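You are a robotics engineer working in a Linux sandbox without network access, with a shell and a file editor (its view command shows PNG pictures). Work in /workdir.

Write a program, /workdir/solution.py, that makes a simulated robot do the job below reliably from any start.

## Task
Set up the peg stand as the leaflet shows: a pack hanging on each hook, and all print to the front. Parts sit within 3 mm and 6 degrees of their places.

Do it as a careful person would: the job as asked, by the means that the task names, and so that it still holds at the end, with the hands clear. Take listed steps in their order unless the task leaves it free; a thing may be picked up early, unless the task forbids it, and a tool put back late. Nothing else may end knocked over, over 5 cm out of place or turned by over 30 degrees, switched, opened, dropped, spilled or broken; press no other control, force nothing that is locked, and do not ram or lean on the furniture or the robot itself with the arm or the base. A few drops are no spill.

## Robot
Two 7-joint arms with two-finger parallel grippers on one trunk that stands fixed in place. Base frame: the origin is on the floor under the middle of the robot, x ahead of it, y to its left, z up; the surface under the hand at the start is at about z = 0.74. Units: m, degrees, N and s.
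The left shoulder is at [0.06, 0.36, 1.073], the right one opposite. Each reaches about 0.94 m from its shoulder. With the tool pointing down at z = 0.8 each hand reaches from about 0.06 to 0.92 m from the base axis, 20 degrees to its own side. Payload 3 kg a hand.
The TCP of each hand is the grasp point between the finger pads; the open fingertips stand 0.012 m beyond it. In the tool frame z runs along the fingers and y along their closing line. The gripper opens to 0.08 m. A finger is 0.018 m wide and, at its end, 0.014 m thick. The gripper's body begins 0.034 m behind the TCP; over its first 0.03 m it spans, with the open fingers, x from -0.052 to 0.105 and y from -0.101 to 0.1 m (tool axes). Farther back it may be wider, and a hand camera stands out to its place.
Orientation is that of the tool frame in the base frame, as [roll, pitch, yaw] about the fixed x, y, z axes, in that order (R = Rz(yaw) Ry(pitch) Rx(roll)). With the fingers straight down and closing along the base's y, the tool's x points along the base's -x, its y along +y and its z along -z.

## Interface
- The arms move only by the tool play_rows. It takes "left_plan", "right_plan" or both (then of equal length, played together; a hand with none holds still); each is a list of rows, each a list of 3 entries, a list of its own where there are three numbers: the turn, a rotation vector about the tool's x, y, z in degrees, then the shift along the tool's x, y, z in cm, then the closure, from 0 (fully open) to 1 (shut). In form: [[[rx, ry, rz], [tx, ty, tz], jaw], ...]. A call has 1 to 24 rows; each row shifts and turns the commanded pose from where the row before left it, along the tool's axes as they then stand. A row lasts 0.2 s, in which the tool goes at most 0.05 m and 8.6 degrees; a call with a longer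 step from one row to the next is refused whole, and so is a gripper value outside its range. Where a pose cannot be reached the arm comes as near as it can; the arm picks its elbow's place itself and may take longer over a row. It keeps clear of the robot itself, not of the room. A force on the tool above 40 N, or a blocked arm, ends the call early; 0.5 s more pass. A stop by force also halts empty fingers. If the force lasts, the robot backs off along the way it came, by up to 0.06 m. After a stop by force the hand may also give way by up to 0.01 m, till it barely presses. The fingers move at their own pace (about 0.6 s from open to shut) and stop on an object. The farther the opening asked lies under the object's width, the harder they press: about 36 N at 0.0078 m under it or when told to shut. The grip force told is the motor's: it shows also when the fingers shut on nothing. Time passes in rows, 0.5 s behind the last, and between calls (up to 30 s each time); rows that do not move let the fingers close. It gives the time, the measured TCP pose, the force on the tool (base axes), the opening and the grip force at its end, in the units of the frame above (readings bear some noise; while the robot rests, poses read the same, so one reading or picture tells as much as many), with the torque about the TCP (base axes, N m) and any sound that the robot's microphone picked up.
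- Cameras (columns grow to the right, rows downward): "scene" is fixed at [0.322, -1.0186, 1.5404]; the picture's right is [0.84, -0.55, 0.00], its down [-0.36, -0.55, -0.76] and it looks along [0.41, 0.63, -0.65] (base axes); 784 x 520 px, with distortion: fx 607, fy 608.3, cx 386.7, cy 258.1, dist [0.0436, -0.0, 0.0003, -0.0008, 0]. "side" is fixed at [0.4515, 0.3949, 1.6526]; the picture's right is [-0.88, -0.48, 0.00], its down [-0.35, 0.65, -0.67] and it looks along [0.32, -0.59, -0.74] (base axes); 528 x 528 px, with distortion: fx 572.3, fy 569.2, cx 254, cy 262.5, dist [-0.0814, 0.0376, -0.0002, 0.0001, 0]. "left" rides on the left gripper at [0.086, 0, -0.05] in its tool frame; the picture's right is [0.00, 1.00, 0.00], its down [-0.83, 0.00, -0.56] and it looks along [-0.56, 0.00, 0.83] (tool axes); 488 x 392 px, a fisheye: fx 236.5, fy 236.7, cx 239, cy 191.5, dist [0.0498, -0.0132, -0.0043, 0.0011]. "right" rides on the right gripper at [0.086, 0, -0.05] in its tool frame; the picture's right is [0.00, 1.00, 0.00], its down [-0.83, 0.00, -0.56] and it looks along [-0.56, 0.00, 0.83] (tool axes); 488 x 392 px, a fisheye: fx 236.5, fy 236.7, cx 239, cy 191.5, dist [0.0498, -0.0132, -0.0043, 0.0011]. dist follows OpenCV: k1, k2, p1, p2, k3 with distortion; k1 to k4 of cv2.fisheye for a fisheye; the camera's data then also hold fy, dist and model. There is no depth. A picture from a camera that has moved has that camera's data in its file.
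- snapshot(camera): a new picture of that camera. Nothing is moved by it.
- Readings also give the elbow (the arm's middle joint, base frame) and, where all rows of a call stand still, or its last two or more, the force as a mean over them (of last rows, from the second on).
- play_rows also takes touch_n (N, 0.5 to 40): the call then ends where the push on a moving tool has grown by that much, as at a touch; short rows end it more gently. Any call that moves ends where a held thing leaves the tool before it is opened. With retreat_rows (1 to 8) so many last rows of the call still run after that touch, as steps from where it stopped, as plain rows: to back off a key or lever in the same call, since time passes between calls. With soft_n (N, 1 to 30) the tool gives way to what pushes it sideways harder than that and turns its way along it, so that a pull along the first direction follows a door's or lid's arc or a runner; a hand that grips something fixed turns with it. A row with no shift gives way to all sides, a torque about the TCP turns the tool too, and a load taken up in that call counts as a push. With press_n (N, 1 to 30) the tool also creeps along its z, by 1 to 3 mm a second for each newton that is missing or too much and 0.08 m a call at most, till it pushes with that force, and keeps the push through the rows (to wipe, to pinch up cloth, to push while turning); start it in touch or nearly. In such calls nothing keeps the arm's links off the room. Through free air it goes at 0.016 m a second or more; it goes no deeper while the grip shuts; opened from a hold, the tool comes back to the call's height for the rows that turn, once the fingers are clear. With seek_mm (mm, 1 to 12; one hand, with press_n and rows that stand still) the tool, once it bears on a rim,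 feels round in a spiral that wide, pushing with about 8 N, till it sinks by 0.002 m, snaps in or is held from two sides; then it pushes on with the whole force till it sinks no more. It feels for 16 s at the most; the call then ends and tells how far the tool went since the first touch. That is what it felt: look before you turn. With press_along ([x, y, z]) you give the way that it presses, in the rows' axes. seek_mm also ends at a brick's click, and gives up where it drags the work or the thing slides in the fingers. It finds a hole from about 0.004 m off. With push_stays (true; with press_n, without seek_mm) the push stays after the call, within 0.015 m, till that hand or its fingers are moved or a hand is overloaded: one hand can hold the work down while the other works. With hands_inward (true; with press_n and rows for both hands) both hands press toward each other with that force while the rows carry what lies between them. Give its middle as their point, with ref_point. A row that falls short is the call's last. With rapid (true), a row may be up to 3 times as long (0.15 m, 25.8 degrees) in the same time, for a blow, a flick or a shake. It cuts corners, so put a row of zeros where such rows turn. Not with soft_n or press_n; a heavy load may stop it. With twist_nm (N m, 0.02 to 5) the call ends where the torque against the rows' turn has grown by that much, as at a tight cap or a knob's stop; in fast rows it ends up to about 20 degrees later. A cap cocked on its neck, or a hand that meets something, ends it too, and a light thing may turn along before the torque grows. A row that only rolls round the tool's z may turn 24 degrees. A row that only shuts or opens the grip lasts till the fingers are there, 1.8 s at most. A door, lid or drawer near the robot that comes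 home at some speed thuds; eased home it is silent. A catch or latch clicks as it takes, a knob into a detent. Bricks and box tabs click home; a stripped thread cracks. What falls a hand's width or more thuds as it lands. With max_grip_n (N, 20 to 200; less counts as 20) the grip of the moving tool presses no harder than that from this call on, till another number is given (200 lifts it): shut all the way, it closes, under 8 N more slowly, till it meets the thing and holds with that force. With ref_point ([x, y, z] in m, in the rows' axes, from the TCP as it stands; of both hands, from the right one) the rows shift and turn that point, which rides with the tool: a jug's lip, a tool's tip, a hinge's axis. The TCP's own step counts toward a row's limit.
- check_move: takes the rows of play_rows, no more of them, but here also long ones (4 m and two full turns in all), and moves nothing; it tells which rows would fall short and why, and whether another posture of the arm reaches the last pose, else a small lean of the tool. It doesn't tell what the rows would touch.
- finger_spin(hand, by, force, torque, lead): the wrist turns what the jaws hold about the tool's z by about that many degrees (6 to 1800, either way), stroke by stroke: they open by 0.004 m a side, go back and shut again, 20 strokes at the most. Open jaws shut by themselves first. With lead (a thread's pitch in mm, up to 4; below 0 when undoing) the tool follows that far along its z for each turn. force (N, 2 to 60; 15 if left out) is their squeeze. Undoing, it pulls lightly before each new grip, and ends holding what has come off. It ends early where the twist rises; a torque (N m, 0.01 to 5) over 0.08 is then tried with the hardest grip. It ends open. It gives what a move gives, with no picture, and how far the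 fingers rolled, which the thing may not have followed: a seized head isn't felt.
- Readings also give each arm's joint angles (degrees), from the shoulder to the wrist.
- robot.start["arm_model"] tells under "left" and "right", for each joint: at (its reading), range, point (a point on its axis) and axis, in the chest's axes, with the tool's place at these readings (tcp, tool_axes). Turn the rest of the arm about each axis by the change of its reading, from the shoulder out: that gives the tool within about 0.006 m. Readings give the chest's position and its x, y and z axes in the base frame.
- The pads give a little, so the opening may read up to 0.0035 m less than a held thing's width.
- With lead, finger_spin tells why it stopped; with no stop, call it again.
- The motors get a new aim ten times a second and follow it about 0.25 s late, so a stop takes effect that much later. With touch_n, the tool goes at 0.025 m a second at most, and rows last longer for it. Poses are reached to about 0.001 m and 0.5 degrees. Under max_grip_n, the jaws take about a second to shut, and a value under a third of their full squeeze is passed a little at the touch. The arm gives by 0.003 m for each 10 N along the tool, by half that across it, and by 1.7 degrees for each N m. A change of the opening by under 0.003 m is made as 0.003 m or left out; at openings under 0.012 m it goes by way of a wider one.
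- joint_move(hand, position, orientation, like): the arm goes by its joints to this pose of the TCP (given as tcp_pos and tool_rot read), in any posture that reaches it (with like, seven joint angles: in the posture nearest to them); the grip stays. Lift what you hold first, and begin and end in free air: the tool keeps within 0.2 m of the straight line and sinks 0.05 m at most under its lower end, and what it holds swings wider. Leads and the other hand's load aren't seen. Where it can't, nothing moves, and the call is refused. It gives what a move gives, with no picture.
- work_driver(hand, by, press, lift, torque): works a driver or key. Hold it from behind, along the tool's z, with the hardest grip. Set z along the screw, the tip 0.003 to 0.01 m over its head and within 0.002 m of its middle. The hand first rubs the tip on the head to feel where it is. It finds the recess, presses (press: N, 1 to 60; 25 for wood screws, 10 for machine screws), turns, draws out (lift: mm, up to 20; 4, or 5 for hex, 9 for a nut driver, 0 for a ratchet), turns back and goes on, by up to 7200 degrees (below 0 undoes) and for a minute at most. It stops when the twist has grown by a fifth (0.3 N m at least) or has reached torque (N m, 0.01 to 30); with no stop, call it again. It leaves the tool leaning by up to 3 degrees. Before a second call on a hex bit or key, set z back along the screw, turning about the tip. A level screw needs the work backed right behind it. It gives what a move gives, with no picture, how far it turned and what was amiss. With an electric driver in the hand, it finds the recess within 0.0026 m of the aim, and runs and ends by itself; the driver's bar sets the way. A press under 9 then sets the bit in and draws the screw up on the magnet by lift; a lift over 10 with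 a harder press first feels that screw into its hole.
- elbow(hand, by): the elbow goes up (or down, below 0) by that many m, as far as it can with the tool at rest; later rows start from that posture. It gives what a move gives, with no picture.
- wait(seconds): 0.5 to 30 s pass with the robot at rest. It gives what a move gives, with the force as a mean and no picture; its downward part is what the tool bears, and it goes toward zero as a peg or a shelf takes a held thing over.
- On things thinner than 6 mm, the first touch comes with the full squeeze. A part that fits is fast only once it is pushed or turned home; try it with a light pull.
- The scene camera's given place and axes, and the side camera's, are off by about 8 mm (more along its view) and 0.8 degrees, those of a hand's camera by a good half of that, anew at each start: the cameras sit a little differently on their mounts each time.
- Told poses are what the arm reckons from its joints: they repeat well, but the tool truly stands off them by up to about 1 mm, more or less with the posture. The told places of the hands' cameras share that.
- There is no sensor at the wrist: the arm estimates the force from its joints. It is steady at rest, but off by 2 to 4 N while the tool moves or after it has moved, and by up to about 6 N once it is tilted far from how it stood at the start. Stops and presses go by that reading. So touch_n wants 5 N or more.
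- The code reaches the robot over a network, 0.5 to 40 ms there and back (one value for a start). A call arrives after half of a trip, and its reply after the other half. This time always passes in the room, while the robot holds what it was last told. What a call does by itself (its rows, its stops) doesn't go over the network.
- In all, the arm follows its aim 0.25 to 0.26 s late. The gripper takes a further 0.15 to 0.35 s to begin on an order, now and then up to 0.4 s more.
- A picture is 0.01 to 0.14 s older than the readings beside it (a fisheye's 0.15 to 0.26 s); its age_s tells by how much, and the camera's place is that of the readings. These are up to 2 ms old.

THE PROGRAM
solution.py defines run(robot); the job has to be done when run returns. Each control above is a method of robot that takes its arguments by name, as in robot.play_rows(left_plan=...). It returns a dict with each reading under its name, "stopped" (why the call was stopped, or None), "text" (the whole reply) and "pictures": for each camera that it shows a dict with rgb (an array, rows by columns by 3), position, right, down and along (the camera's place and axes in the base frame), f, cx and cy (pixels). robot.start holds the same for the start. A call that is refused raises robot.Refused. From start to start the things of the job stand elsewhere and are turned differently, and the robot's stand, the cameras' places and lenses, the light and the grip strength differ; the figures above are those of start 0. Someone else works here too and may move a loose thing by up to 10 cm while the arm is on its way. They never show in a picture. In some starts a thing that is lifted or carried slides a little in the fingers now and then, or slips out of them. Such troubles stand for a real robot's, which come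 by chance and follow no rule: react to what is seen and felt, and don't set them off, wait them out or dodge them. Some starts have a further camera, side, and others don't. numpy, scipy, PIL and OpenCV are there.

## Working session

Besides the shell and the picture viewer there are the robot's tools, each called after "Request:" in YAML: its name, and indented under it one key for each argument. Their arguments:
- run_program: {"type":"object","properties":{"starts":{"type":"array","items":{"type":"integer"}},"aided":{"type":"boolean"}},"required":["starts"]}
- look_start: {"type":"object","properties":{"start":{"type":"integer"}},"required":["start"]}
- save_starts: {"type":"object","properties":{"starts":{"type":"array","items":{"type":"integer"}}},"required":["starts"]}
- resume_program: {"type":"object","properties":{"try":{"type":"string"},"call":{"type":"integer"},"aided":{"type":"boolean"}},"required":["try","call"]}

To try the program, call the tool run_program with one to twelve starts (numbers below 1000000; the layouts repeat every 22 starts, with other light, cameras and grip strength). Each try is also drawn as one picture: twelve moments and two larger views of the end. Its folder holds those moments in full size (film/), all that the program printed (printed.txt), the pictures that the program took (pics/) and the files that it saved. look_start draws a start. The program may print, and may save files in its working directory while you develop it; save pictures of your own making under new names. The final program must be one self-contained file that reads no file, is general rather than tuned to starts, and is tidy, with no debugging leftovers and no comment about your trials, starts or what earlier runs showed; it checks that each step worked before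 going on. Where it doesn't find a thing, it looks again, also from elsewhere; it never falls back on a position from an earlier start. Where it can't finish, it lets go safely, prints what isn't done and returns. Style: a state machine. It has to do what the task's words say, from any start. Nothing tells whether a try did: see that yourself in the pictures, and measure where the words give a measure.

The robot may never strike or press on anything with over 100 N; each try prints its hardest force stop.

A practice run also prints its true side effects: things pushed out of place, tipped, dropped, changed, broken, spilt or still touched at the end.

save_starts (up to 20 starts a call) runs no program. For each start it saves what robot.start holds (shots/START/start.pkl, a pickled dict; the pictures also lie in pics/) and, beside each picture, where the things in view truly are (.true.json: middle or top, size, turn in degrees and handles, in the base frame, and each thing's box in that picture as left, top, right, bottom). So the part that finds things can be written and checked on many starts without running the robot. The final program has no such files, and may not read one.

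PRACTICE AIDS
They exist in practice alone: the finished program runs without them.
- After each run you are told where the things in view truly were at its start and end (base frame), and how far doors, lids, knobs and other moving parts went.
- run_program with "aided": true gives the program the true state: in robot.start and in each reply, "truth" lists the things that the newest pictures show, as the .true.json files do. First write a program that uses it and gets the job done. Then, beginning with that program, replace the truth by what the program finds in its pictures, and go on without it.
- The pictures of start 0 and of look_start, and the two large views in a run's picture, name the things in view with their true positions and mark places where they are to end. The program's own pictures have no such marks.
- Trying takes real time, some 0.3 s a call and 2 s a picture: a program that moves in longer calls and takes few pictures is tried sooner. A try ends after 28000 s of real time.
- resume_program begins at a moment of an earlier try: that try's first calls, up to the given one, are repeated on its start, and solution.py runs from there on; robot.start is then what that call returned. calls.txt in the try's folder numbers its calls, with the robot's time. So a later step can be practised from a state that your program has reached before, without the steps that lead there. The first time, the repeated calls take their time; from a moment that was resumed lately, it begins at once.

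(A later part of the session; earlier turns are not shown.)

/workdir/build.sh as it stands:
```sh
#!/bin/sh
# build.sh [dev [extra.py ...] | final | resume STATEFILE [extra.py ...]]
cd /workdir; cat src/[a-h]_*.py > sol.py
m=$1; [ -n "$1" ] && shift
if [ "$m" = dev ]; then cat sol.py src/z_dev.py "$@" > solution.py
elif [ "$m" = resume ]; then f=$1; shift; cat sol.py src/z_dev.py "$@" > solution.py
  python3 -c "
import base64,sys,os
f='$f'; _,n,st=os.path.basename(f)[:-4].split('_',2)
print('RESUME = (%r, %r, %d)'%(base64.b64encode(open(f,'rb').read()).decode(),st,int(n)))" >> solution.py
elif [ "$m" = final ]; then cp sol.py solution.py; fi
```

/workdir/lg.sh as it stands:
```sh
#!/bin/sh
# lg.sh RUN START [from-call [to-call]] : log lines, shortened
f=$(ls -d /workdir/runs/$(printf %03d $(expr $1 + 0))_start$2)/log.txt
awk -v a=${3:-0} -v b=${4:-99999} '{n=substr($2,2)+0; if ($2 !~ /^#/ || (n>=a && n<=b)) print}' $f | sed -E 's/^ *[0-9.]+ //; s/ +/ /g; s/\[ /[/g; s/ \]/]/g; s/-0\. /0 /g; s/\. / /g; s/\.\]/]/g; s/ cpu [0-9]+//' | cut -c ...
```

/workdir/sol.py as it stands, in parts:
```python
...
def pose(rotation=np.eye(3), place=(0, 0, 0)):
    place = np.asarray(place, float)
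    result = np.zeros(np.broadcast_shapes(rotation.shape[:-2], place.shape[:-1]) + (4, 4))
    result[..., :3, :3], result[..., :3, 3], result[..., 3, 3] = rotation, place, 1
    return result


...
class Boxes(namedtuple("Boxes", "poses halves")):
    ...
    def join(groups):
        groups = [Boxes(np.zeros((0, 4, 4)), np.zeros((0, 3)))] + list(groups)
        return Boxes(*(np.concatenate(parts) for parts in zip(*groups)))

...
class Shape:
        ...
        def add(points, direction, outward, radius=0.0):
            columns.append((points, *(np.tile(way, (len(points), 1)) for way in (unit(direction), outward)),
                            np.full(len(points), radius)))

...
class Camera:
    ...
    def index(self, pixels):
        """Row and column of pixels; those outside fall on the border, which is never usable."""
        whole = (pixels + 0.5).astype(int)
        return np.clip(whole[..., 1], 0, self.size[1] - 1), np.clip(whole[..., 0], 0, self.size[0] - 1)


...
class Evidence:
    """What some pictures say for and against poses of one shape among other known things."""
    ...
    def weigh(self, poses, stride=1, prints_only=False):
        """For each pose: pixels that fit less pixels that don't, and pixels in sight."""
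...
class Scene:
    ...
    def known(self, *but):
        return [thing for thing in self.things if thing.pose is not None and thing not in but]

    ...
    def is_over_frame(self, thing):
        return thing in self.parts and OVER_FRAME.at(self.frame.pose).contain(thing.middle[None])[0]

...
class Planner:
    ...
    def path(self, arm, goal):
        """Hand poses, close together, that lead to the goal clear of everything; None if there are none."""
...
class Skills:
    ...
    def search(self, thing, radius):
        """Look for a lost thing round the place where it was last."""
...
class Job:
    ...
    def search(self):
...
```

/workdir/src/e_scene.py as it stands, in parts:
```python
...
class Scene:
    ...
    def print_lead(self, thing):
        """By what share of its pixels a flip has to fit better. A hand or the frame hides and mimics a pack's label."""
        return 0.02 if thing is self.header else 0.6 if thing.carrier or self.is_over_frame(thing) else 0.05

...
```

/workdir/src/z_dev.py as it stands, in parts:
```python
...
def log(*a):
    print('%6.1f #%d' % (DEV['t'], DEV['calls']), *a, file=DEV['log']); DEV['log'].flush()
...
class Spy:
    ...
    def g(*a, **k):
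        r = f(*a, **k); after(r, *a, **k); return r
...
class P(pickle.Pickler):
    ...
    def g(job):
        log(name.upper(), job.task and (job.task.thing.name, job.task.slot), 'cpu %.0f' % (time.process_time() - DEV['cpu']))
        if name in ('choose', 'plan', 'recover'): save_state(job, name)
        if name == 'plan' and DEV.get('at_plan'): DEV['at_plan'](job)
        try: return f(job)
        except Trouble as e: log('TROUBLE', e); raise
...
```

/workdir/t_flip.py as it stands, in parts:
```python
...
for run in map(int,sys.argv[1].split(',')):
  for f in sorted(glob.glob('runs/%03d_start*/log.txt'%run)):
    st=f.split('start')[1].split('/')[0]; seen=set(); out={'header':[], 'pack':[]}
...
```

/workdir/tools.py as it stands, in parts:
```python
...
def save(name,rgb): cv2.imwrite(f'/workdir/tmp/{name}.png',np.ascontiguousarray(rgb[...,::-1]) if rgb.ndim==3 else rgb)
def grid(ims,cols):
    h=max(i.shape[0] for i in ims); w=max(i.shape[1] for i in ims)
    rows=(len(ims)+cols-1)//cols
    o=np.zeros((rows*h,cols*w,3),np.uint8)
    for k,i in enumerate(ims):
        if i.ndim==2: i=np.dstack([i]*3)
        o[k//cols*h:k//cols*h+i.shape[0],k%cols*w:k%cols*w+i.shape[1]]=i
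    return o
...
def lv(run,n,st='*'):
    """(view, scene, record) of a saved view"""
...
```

View /workdir/runs/036_start82/film.png

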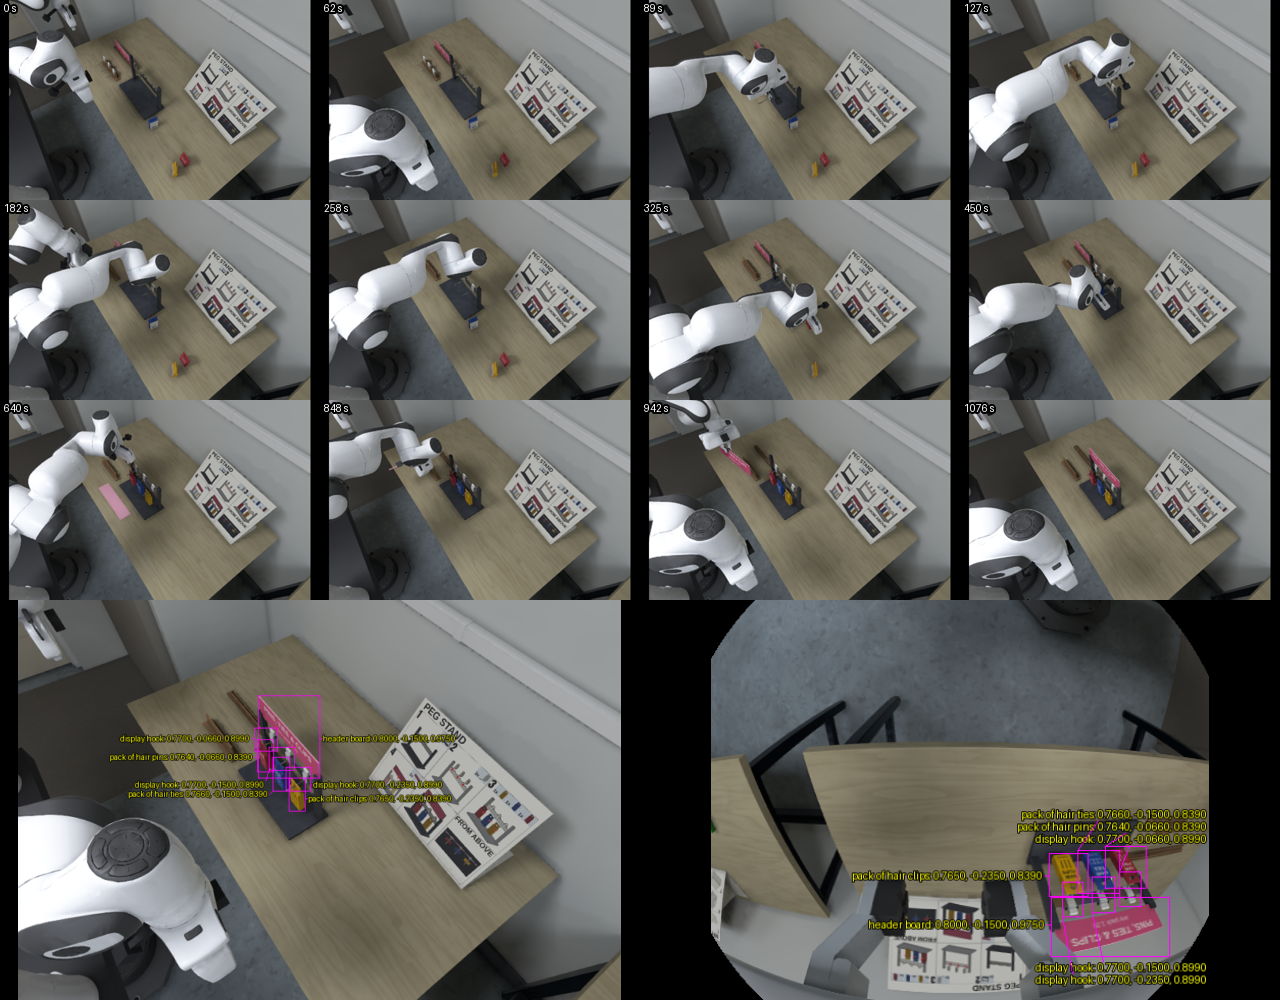

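```bash
cd /workdir && grep -n "title" src/*.py; grep -n "class View" -A 62 src/c_vision.py | cut -d- -f2- ; grep -n "^def lv" -A 16 tools.py; cat > tmp/v.py <<'EOF'
import sys; sys.path.insert(0,'/workdir')
from tools import *
ims=[lv(36,n,82)[0].rgb for n in (127,128,130,132,152,156)]
save('a',grid(ims,3))
EOF
python tmp/v.py
```

```text
src/b_shapes.py:143:             (box((-3, -1.9), 114, (39, 60), base), "title")])
src/c_vision.py:26:    if colour == "title":
117:class View:
    """One picture, with the pose of the hand that took it and boxes round the robot's parts in it."""

    def __init__(self, camera, rgb, hand, robot_parts):
        self.camera, self.hand = camera, hand
        self.error = np.zeros(6)
        self.image = cv2.GaussianBlur(rgb.astype(np.float32), (0, 0), 0.6)
        relative = cv2.GaussianBlur(self.image, (0, 0), 0.7) / camera.wood.astype(np.float32) + 0.02
        total = relative.sum(-1)
        red, green, blue = np.moveaxis(relative, -1, 0) / total
        self.features = red - green, blue - green, np.log(total / 3)
        self.robot_parts = robot_parts
        self.shares = {}

    @property
    def frame(self):
        return self.hand @ self.camera.mount @ small_pose(self.error)

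    def project(self, points):
        return self.camera.project(transform(inverse(self.frame), points))

    def share(self, colour):
        if colour not in self.shares:
            self.shares[colour] = colour_share(colour, *self.features)
        return self.shares[colour]

    def depth(self, boxes):
        """For each pixel the distance to the nearest of the boxes."""
        rays = self.camera.rays[::2, ::2]
        result = np.full(rays.shape[:2], np.inf, np.float32)
        for frame, half in zip(*boxes.at(inverse(self.frame))):
            distance, radius = length(frame[:3, 3]), length(half)
            cone = rays @ frame[:3, 3] > (math.sqrt(distance ** 2 - radius ** 2) if distance > radius else -1)
            hit = Boxes(frame[None], half[None]).entry(np.zeros(3), rays[cone])
            result[cone] = np.minimum(result[cone], hit)
        return cv2.resize(result, self.camera.size, interpolation=cv2.INTER_NEAREST)

    def free_depth(self, boxes):
        """The same, widened a little and zero at the lens' rim; and the pixels that show the robot."""
        own = self.depth(self.robot_parts)
        depth = cv2.erode(np.minimum(self.depth(boxes), own).clip(0, 9), np.ones((3, 3)))
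        depth[~self.camera.usable] = 0
        depth[:3] = depth[-3:] = depth[:, :3] = depth[:, -3:] = 0
        return depth, widened(own)


# ---------------------------------------------------------------- finding by colour

NEAREST = 0.05


class Evidence:
    """What some pictures say for and against poses of one shape among other known things."""

    def __init__(self, shape, views, others, table=None, doubt=0.2):
        """A pixel that has the right colour, but may have it from something else, counts only by doubt."""
        self.shape, self.views, self.sights = shape, views, []
        solids = Boxes.join(other.solid for other in others)
        shiny = Boxes.join(other.shape.shiny.at(other.pose) for other in others)
        for view in views:
            depth, doubtful = view.free_depth(solids)
            doubtful |= widened(view.depth(shiny))
            if table is not None:
80:def lv(run,n,st='*'):
81-    """(view, scene, record) of a saved view"""
82-    import sol as S, math
83-    d=pickle.load(open(rundir(run,st)+'v%03d.pkl'%n,'rb'))
84-    key=(run,st,d['side'])
85-    if key not in _cams:
86-        c=S.Camera.__new__(S.Camera); c.focal,c.centre,c.bend,c.told_mount,c.wood=d['focal'],d['centre'],d['bend'],d['told'],d['wood']
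87-        c.size=d['rgb'].shape[1::-1]; c.rays=c._rays(); c.usable=(c.rays[...,2]>math.cos(60*S.DEG))&((c.rays@c.told_mount[2,:3])>0.26)
88-        c.mount_information=np.diag(np.array([4e-3,4e-3,7e-3]+[0.6*S.DEG]*3)**-2); _cams[key]=c
89-    c=_cams[key]; c.mount_error=d['mount_error']
90-    v=S.View(c,d['rgb'],d['hand'],S.Boxes(*d['parts'])); v.rgb=d['rgb']; v.n=n
91-    sc=S.Scene()
92-    for t,p in zip(sc.things,d['poses']): t.pose=p
93-    if d['margins'] is not None:
94-        t=sc.table=S.Table.__new__(S.Table); t.margins=d['margins']/200.
95-        t.grid=np.stack(np.meshgrid([S.TABLE_Z],np.arange(0.2,1.4,t.CELL),np.arange(-1.2,0.8,t.CELL),indexing="ij"),-1)[...,[1,2,0]]
96-    return v,sc,d
```

View /workdir/tmp/a.png

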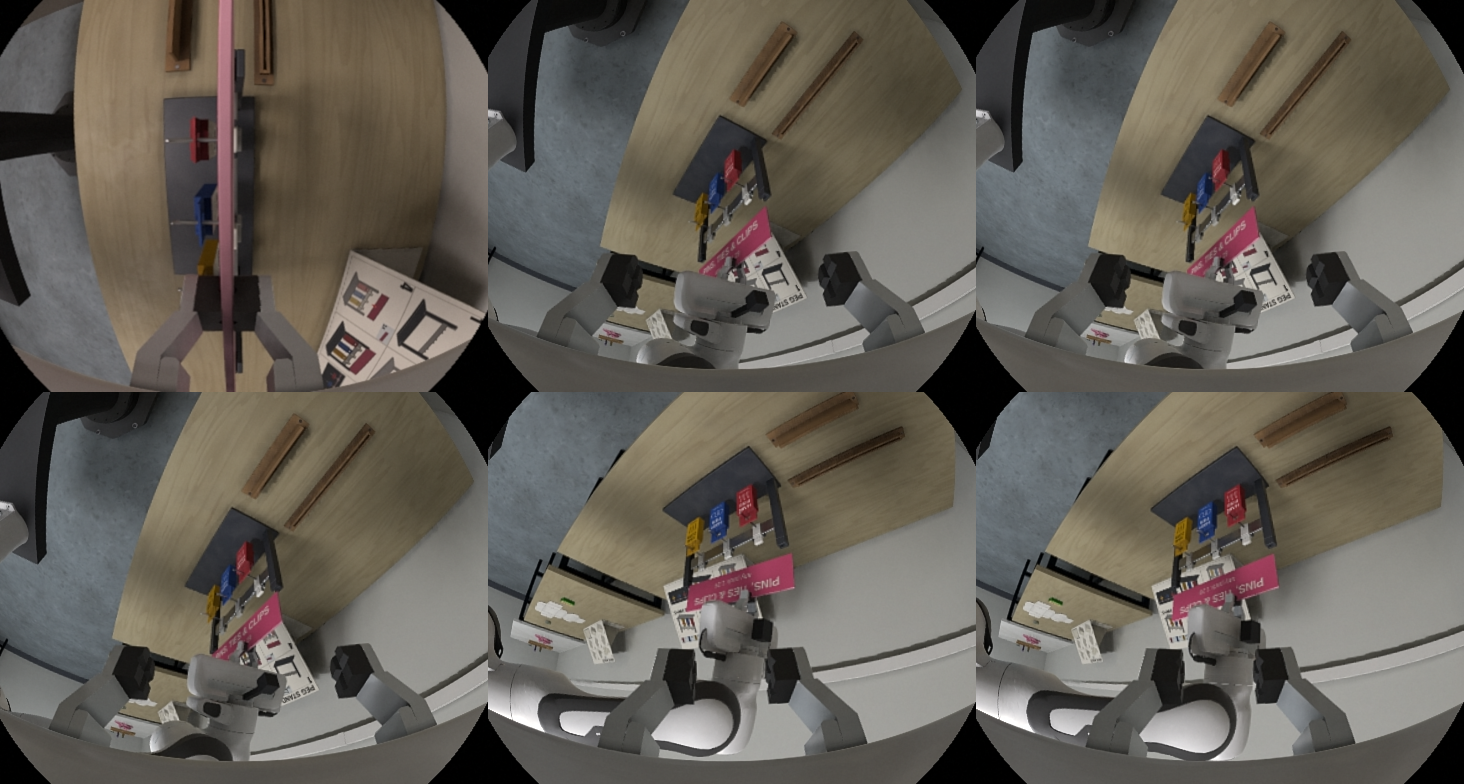

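```bash
cd /workdir && sed -n 1,40p src/c_vision.py; cat > t_flip2.py <<'EOF'
from tools import *
import sol as S, re
for run in map(int,sys.argv[1].split(',')):
  for f in sorted(glob.glob('runs/%03d_start*/log.txt'%run)):
    st=f.split('start')[1].split('/')[0]; seen=set(); out=[]
    for l in open(f):
        m=re.search(r'follow (header) \[([\d, ]+)\] True',l)
        if not m or m.group(0) in seen: continue
        seen.add(m.group(0)); ns=[int(k) for k in m.group(2).split(',')]
        if len(ns)>3: continue
        got=[lv(run,n,st) for n in ns]; k=int(np.argmax(ns)); sc,d=got[k][1:]
        th=sc.header; i=sc.things.index(th)
        if th.pose is None: continue
        ev=S.Evidence(th.shape,[g[0] for g in got],sc.known(th),sc.table)
        s,n=ev.weigh(th.pose@th.shape.flips,prints_only=True)
        out.append('%s%d:%+d/%d'%('F' if sc.is_over_frame(th) and not d['held'][i] else 'h' if d['held'][i] else '',max(ns),s[2]-s[0],n[0]))
    print(run,st,' '.join(out),flush=True)
EOF
python t_flip2.py 36,28,26
```

```text
# ---------------------------------------------------------------- pictures

def ramp(values, zero_at, one_at):
    return np.clip((values - zero_at) / (one_at - zero_at), 0, 1)


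def colour_share(colour, a, b, light):
    """How much pixels look like a colour, from red-green, blue-green and log brightness.

    All three are taken relative to the table's wood, which removes the camera's own cast.
    """
    if colour == "wood":
        return ramp(np.hypot(a, b), 0.04, 0.02) * ramp(light, -1.1, -0.8)
    if colour == "red":
        return ramp(a, 0.10, 0.18) * ramp(b - 0.27 * a, 0.045, 0.015) * ramp(b, -0.05, -0.02)
    if colour == "blue":
        return ramp(b, 0.13, 0.19) * ramp(a, -0.01, -0.04)
    if colour == "yellow":
        return ramp(b, -0.08, -0.16) * ramp(a + 0.6 * b, 0.03, 0)
    if colour == "pink":
        return ramp(a, 0.07, 0.14) * ramp(b - 0.27 * a, 0.015, 0.045)
    if colour == "pale":
        return ramp(a, 0.005, 0.03) * ramp(a, 0.19, 0.12) * ramp(b - 0.27 * a, 0.015, 0.04)
    if colour == "title":
        return np.maximum(colour_share("pink", a, b, light), 0.8 * ramp(b - 0.27 * a, 0.02, 0.04) * ramp(a, 0, 0.03))
    if colour == "brown":
        return ramp(a, 0.02, 0.045) * ramp(a, 0.17, 0.13) * ramp(b, 0, -0.02) * ramp(b, -0.14, -0.1)
    grey = ramp(a, 0.03, 0.005) * ramp(b, 0.02, 0.04) * ramp(b, 0.17, 0.13)
    level = light - 8 * (b - 0.08)
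    if colour == "dark":
        return np.maximum(grey * ramp(level, -0.35, -0.55), ramp(light, -1.0, -1.3))
    shaded, lit = grey * ramp(level, -0.7, -0.45), grey * ramp(level, -0.3, -0.05)
    if colour == "label":
        return shaded
    if colour == "paper":
        return np.maximum(lit, 0.6 * (1 - colour_share("wood", a, b, light)))
    return np.maximum(lit, 0.75 * shaded)

36 82 h128:+68/1575 h130:+82/1564 h132:+119/1433 h134:-100/2139 h136:-6/6034 h137:-32/6069 h141:-1309/9311 h142:-1339/9264 148:+0/0 149:+0/0 150:+0/0 h152:-158/2362 h154:-223/2737 h156:-139/2588 h158:-82/2347 h160:-161/2204 h162:-105/2013 F164:-108/2771 F166:-2282/24812
28 82 93:+0/0 94:+0/0 95:+0/0 h97:-1630/10386 h98:-1609/10349 F104:+27/31409 108:-79/18939 109:-1/40187 110:-15/60552 114:+25/18942 115:-16/40266 116:-34/61143 h118:-24/25919 h119:-24/53678 h123:-660/62635 h124:-373/62134 h128:+106/2437 h130:+138/2435 h132:+82/2235 h134:+96/2045 h136:+74/1948 F138:+118/2663 F140:+2490/23966
28 92 112:-378/1366 113:-578/3761 114:-1154/6815 h116:-287/2929 h118:-295/2927 h120:-299/2813 h122:-259/2645 h124:-246/2540 F126:-262/2745 F128:-2645/24170
26 74 
26 75 
26 76 
26 77 
26 78 
26 79 
26 80 
26 81 
```

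```bash
cd /workdir && sed -i 's/return 0.02 if thing is self.header else 0.6/return 0.01 if thing is self.header else 0.6/' src/e_scene.py && ./build.sh dev && cat ev.sh
```

```text
#!/bin/sh
# ev.sh RUN START a b : the main events only
W=${W:-190} /workdir/lg.sh "$@" | grep -E 'INJECT|TROUBLE|SHORT|find |route|shifting|LAY_|GIVE|joint_move|LOST|STOP |Error' | grep -v 'route [a-z-]* lean0 [a-z]* *$' | sed -E 's/ (from|cam)\[[^]]*\]//g; s/ lean0//g; s/origin/o/g; s/hand-over/HO/g; s/ right/ R/g; s/ left / L /g; s/\(([-0-9]+\.[0-9]{3})[0-9] ([-0-9]+\.[0-9]{3})[0-9] ([-0-9]+\.[0-9]{3})[0-9]\)/(\1 \2 \3)/g; s/; the commanded.*one//; s/stopped in row//'
```

Request:
run_program:
  starts: [82,83,84,85,86,87,88,89]
  aided: true

```text
start 82: the program ran to its end; ended at 812 s after 530 calls; force stops 0; side effects: none; picture: runs/037_start82/film.png
truly, at the start (base frame, m): display hook middle [0.68, 0.215, 0.785], turned -90.0 degrees; pack of hair pins middle [0.726, -0.608, 0.793], turned -96.0 degrees; display hook middle [0.68, 0.15, 0.785], turned -90.0 degrees; pack of hair ties middle [0.711, -0.36, 0.793], turned 169.0 degrees; display hook middle [0.68, 0.085, 0.785], turned -90.0 degrees; pack of hair clips middle [0.657, -0.617, 0.793], turned 57.0 degrees; header board middle [0.845, 0.18, 0.781], turned -90.0 degrees; peg stand frame middle [0.76, -0.15, 0.848], turned -90.0 degrees
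truly, at the end (base frame, m): display hook middle [0.77, -0.066, 0.899], turned -90.0 degrees; pack of hair pins middle [0.765, -0.066, 0.839], turned -90.0 degrees; display hook middle [0.77, -0.15, 0.899], turned -90.0 degrees; pack of hair ties middle [0.765, -0.15, 0.839], turned -90.0 degrees; display hook middle [0.77, -0.235, 0.899], turned -90.0 degrees; pack of hair clips middle [0.765, -0.235, 0.839], turned -90.0 degrees; header board middle [0.8, -0.15, 0.975], turned -90.0 degrees
PUT: the red pack slipped out of the fingers
PUT: the red pack slipped out of the fingers
The stand is set up.

start 83: the program ran to its end; ended at 588 s after 403 calls; force stops 0; side effects: none; picture: runs/037_start83/film.png
truly, at the start (base frame, m): display hook middle [0.73, 0.165, 0.785], turned -90.0 degrees; pack of hair pins middle [0.632, -0.421, 0.793], turned -75.0 degrees; display hook middle [0.73, 0.1, 0.785], turned -90.0 degrees; pack of hair ties middle [0.684, -0.517, 0.793], turned 31.0 degrees; display hook middle [0.73, 0.035, 0.785], turned -90.0 degrees; pack of hair clips middle [0.709, -0.43, 0.793], turned -101.0 degrees; header board middle [0.895, 0.13, 0.781], turned -90.0 degrees; peg stand frame middle [0.81, -0.2, 0.848], turned -90.0 degrees
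truly, at the end (base frame, m): display hook middle [0.82, -0.116, 0.899], turned -90.0 degrees; pack of hair pins middle [0.816, -0.116, 0.839], turned -90.0 degrees; display hook middle [0.82, -0.2, 0.899], turned -90.0 degrees; pack of hair ties middle [0.815, -0.2, 0.839], turned -90.0 degrees; display hook middle [0.82, -0.285, 0.899], turned -90.0 degrees; pack of hair clips middle [0.815, -0.286, 0.839], turned -90.0 degrees; header board middle [0.848, -0.2, 0.975], turned -90.0 degrees
The stand is set up.

start 84: the program ran to its end; ended at 606 s after 416 calls; force stops 0; side effects: none; picture: runs/037_start84/film.png
truly, at the start (base frame, m): display hook middle [0.68, 0.165, 0.785], turned -90.0 degrees; pack of hair pins middle [0.692, -0.505, 0.793], turned 26.0 degrees; display hook middle [0.68, 0.1, 0.785], turned -90.0 degrees; pack of hair ties middle [0.747, -0.435, 0.793], turned 84.0 degrees; display hook middle [0.68, 0.035, 0.785], turned -90.0 degrees; pack of hair clips middle [0.581, -0.336, 0.793], turned -166.0 degrees; header board middle [0.845, 0.13, 0.781], turned -90.0 degrees; peg stand frame middle [0.76, -0.2, 0.848], turned -90.0 degrees
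truly, at the end (base frame, m): display hook middle [0.77, -0.115, 0.899], turned -90.0 degrees; pack of hair pins middle [0.765, -0.115, 0.839], turned -90.0 degrees; display hook middle [0.77, -0.2, 0.899], turned -90.0 degrees; pack of hair ties middle [0.765, -0.2, 0.839], turned -90.0 degrees; display hook middle [0.77, -0.285, 0.899], turned -90.0 degrees; pack of hair clips middle [0.765, -0.285, 0.839], turned -90.0 degrees; header board middle [0.8, -0.2, 0.975], turned -90.0 degrees
The stand is set up.

start 85: the program ran to its end; ended at 554 s after 384 calls; force stops 0; side effects: none; picture: runs/037_start85/film.png
truly, at the start (base frame, m): display hook middle [0.68, 0.115, 0.785], turned -90.0 degrees; pack of hair pins middle [0.737, -0.477, 0.793], turned -23.0 degrees; display hook middle [0.68, 0.05, 0.785], turned -90.0 degrees; pack of hair ties middle [0.604, -0.609, 0.793], turned 167.0 degrees; display hook middle [0.68, -0.015, 0.785], turned -90.0 degrees; pack of hair clips middle [0.675, -0.543, 0.793], turned -53.0 degrees; header board middle [0.845, 0.08, 0.781], turned -90.0 degrees; peg stand frame middle [0.76, -0.25, 0.848], turned -90.0 degrees
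truly, at the end (base frame, m): display hook middle [0.77, -0.165, 0.899], turned -90.0 degrees; pack of hair pins middle [0.765, -0.165, 0.839], turned -90.0 degrees; display hook middle [0.77, -0.249, 0.899], turned -90.0 degrees; pack of hair ties middle [0.766, -0.25, 0.839], turned -90.0 degrees; display hook middle [0.77, -0.335, 0.899], turned -90.0 degrees; pack of hair clips middle [0.766, -0.335, 0.839], turned -90.0 degrees; header board middle [0.8, -0.25, 0.975], turned -90.0 degrees
The stand is set up.

start 86: the program ran to its end; ended at 736 s after 470 calls; force stops 0; side effects: none; picture: runs/037_start86/film.png
truly, at the start (base frame, m): display hook middle [0.68, 0.215, 0.785], turned -90.0 degrees; pack of hair pins middle [0.741, -0.567, 0.793], turned 63.0 degrees; display hook middle [0.68, 0.15, 0.785], turned -90.0 degrees; pack of hair ties middle [0.759, -0.429, 0.793], turned -60.0 degrees; display hook middle [0.68, 0.085, 0.785], turned -90.0 degrees; pack of hair clips middle [0.579, -0.56, 0.793], turned 25.0 degrees; header board middle [0.845, 0.18, 0.781], turned -90.0 degrees; peg stand frame middle [0.76, -0.15, 0.848], turned -90.0 degrees
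truly, at the end (base frame, m): display hook middle [0.77, -0.065, 0.899], turned -90.0 degrees; pack of hair pins middle [0.764, -0.065, 0.839], turned -90.0 degrees; display hook middle [0.77, -0.15, 0.899], turned -90.0 degrees; pack of hair ties middle [0.764, -0.15, 0.839], turned -90.0 degrees; display hook middle [0.77, -0.235, 0.899], turned -90.0 degrees; pack of hair clips middle [0.765, -0.234, 0.839], turned -90.0 degrees; header board middle [0.8, -0.15, 0.975], turned -90.0 degrees
PUT: the header slipped out of the fingers
HAND_OVER: the right arm can't get to where it is needed
The stand is set up.

start 87: the program ran to its end; ended at 775 s after 516 calls; force stops 0; side effects: none; picture: runs/037_start87/film.png
truly, at the start (base frame, m): display hook middle [0.68, 0.115, 0.785], turned -90.0 degrees; pack of hair pins middle [0.597, -0.341, 0.793], turned 137.0 degrees; display hook middle [0.68, 0.05, 0.785], turned -90.0 degrees; pack of hair ties middle [0.704, -0.606, 0.793], turned 13.0 degrees; display hook middle [0.68, -0.015, 0.785], turned -90.0 degrees; pack of hair clips middle [0.649, -0.486, 0.793], turned 163.0 degrees; header board middle [0.845, 0.08, 0.781], turned -90.0 degrees; peg stand frame middle [0.76, -0.25, 0.848], turned -90.0 degrees
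truly, at the end (base frame, m): display hook middle [0.77, -0.164, 0.899], turned -90.0 degrees; pack of hair pins middle [0.764, -0.165, 0.839], turned -90.0 degrees; display hook middle [0.77, -0.25, 0.899], turned -90.0 degrees; pack of hair ties middle [0.765, -0.251, 0.839], turned -90.0 degrees; display hook middle [0.77, -0.335, 0.899], turned -90.0 degrees; pack of hair clips middle [0.765, -0.335, 0.839], turned -90.0 degrees; header board middle [0.8, -0.25, 0.975], turned -90.0 degrees
PUT: the hook slipped out of the fingers
PUT: the hook slipped out of the fingers
The stand is set up.

start 88: the program ran to its end; ended at 568 s after 391 calls; force stops 0; side effects: none; picture: runs/037_start88/film.png
truly, at the start (base frame, m): display hook middle [0.68, 0.065, 0.785], turned -90.0 degrees; pack of hair pins middle [0.715, -0.726, 0.793], turned 155.0 degrees; display hook middle [0.68, 0.0, 0.785], turned -90.0 degrees; pack of hair ties middle [0.612, -0.349, 0.793], turned 72.0 degrees; display hook middle [0.68, -0.065, 0.785], turned -90.0 degrees; pack of hair clips middle [0.688, -0.574, 0.793], turned 31.0 degrees; header board middle [0.845, 0.03, 0.781], turned -90.0 degrees; peg stand frame middle [0.76, -0.3, 0.848], turned -90.0 degrees
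truly, at the end (base frame, m): display hook middle [0.77, -0.215, 0.899], turned -90.0 degrees; pack of hair pins middle [0.765, -0.215, 0.839], turned -90.0 degrees; display hook middle [0.77, -0.301, 0.899], turned -90.0 degrees; pack of hair ties middle [0.765, -0.301, 0.839], turned -90.0 degrees; display hook middle [0.77, -0.385, 0.899], turned -90.0 degrees; pack of hair clips middle [0.766, -0.385, 0.839], turned -90.0 degrees; header board middle [0.8, -0.3, 0.975], turned -90.0 degrees
The stand is set up.

start 89: the program ran to its end; ended at 541 s after 369 calls; force stops 0; side effects: none; picture: runs/037_start89/film.png
truly, at the start (base frame, m): display hook middle [0.68, 0.215, 0.785], turned -90.0 degrees; pack of hair pins middle [0.662, -0.374, 0.793], turned 126.0 degrees; display hook middle [0.68, 0.15, 0.785], turned -90.0 degrees; pack of hair ties middle [0.639, -0.136, 0.793], turned -110.0 degrees; display hook middle [0.68, 0.085, 0.785], turned -90.0 degrees; pack of hair clips middle [0.812, -0.442, 0.793], turned 36.0 degrees; header board middle [0.845, 0.18, 0.781], turned -90.0 degrees; peg stand frame middle [0.76, -0.15, 0.848], turned -90.0 degrees
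truly, at the end (base frame, m): display hook middle [0.77, -0.066, 0.899], turned -90.0 degrees; pack of hair pins middle [0.764, -0.066, 0.839], turned -90.0 degrees; display hook middle [0.77, -0.15, 0.899], turned -90.0 degrees; pack of hair ties middle [0.766, -0.15, 0.839], turned -90.0 degrees; display hook middle [0.77, -0.236, 0.899], turned -90.0 degrees; pack of hair clips middle [0.765, -0.236, 0.839], turned -90.0 degrees; header board middle [0.8, -0.15, 0.975], turned -90.0 degrees
The stand is set up.
```

```bash
cd /workdir && grep -h "jaws" runs/037_start8*/log.txt | grep -v " 0 {" | awk '{printf "%.1f>%.1f ", $5*1000, $9*1000}'; echo; grep -h "track .* pack" runs/037_start8*/log.txt | sed -E 's/.*moved \[([^]]*)\].*/\1/' | awk '{d=sqrt($1*$1+$2*$2+$3*$3); if (d>2.5) print}' | head -20; grep -c "track .* pack" runs/037_start82/log.txt; ./ev.sh 37 82 | tail -n +14 | head -24; ./ev.sh 37 86 | tail -14
```

```text
41.2>45.1 15.4>19.6 41.2>45.1 42.3>45.6 41.2>45.1 41.2>45.1 41.2>45.1 41.2>45.1 41.2>44.9 41.2>45.1 41.2>45.1 41.2>45.1 41.2>44.8 41.2>44.8 41.2>44.8 41.2>44.5 41.2>44.8 41.2>44.7 41.2>44.7 41.2>44.9 41.2>44.9 41.2>45.4 41.2>45.4 41.2>45.4 41.2>44.8 41.2>44.5 41.2>44.5 41.2>44.8 41.2>44.8 41.2>45.2 
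-2.8 -0.6 -0.6 -0.   1.8 -0.1
 1.3 -0.  -3.7 -0.3 -0.5 -0.6
10
#180 route o R y[-5 0 82] | prong R 
#197 STOP R  10 (right hand): the held thing L the tool F [0.8, 0.3, 1.1] ['heard: thud']
#198 LOST red pack (0.765 -0.406 0.913)[0.1 0 -5.9]
#198 TROUBLE the red pack slipped out of the fingers
#208 find red pack [55, 56, 57] [1.84, 1.84, 1.28] (0.806 -0.486 0.763)[90 -0.3 4.3] ERR [-0.1 0 0.1] yaw 0.3 tilt 90.0/90
#208 route o lean9 R x[0 16 45] | table (0.625 -0.475 0.740)[0 0 120] R y[-5 0 82] | prong R 
#224 route table (0.600 -0.475 0.740)[0 0 150] R y[-5 0 82] | prong R 
#239 route o R y[-5 0 82] | prong R 
#256 STOP R  24 (right hand): the held thing L the tool F [0.9, 0.9, -0.2] []
#257 LOST red pack (0.608 -0.127 0.792)[4 10.7 -74]
#257 TROUBLE the red pack slipped out of the fingers
#267 find red pack [68, 69, 70] [1.81, 1.21, 1.09] (0.621 -0.099 0.751)[6.9 -78.8 -175.1] ERR [-0.1 0 0.9] yaw -7.1 tilt 78.9/79
#267 route NONE
#267 shifting ('right', '(0.663 -0.090 0.755)[-180 0 -165]', 'w 46', 'y[-5 0 44]')
#283 LAY_ASIDE ('red pack', 0)
#289 LOST red pack (0.641 -0.500 0.750)[10.5 -79.2 -43.9]
#298 find red pack [74, 75, 76] [1.9, 1.9, 1.9] (0.644 -0.499 0.750)[96.6 -89.9 -126.8] ERR [0.2 0.8 0.2] yaw -96.8 tilt 90.0/90
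#298 route o R y[10 0 62] | table (0.600 -0.475 0.740)[0 0 120] R y[-5 0 82] | prong R 
#313 route table (0.600 -0.475 0.740)[0 0 120] R y[-5 0 82] | prong R 
#322 route o R y[-5 0 82] | prong R 
#368 route o R y[-4 0 82] | prong R 
#408 route o R y[-5 0 82] | prong R 
#450 route o L x[0 126 64] | HO (0.620 0.100 0.905)[0 0 0] R x[0 -25 68] | posts R 
#453 joint_move R [-21 -30 0 144 0 66 -21] -> [-20.4, -29.9, -0.8, 144.0, -0.5, 65.9, -21.1] None
#292 route o L x[0 126 64] | HO (0.620 0.100 0.905)[0 0 0] R x[0 -25 68] | posts R 
#311 route HO (0.620 0.100 0.905)[0 0 0] R x[0 -25 68] | posts R 
#335 STOP R  11 (right hand): the held thing L the tool F [-1.7, -0.6, -2.1] ['heard: thud']
#336 LOST header (0.660 -0.150 0.919)[-0.1 -0.3 0.2]
#336 TROUBLE the header slipped out of the fingers
#345 find header [89, 90, 91] [1.85, 1.84, 1.84] (0.646 -0.141 0.743)[0 71.8 -0.1] ERR [-0.3 0.4 1] yaw -0.1 tilt 71.8/72
#345 route NONE
#354 LOST header (0.577 -0.101 0.743)[0 71.8 -0.1]
#364 find header [93, 94, 95] [1.9, 1.9, 1.65] (0.581 -0.103 0.742)[-15 89.8 -17.2] ERR [-0.3 0.2 0.5] yaw -15.2 tilt 89.8/90
#364 route o R z[-11 -105 35] | HO (0.620 0.075 0.915)[0 45 90] L x[0 126 64] | HO (0.6200 0.1000 0.
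#379 route HO (0.620 0.075 0.915)[0 45 90] L x[0 126 64] | HO (0.620 0.100 0.905)[0 0 0] R x[0 -50 68] | posts
#379 TROUBLE the R arm can't get to where it is needed
#384 route HO (0.595 0.100 0.915)[0 45 0] L x[0 50 64] | HO (0.620 0.100 0.905)[0 0 0] R x[0 -50 68] | posts le
#407 route HO (0.620 0.100 0.905)[0 0 0] R x[0 -50 68] | posts R 
```

```bash
cd /workdir && ./build.sh final && cp solution.py bak/final_b.py && md5sum solution.py && awk 'length>120' solution.py | wc -l && python -m pyflakes solution.py 2>/dev/null; wc -l solution.py
```

```text
87f0c86bcd586137bfed4555881019fa  solution.py
0
2411 solution.py
```

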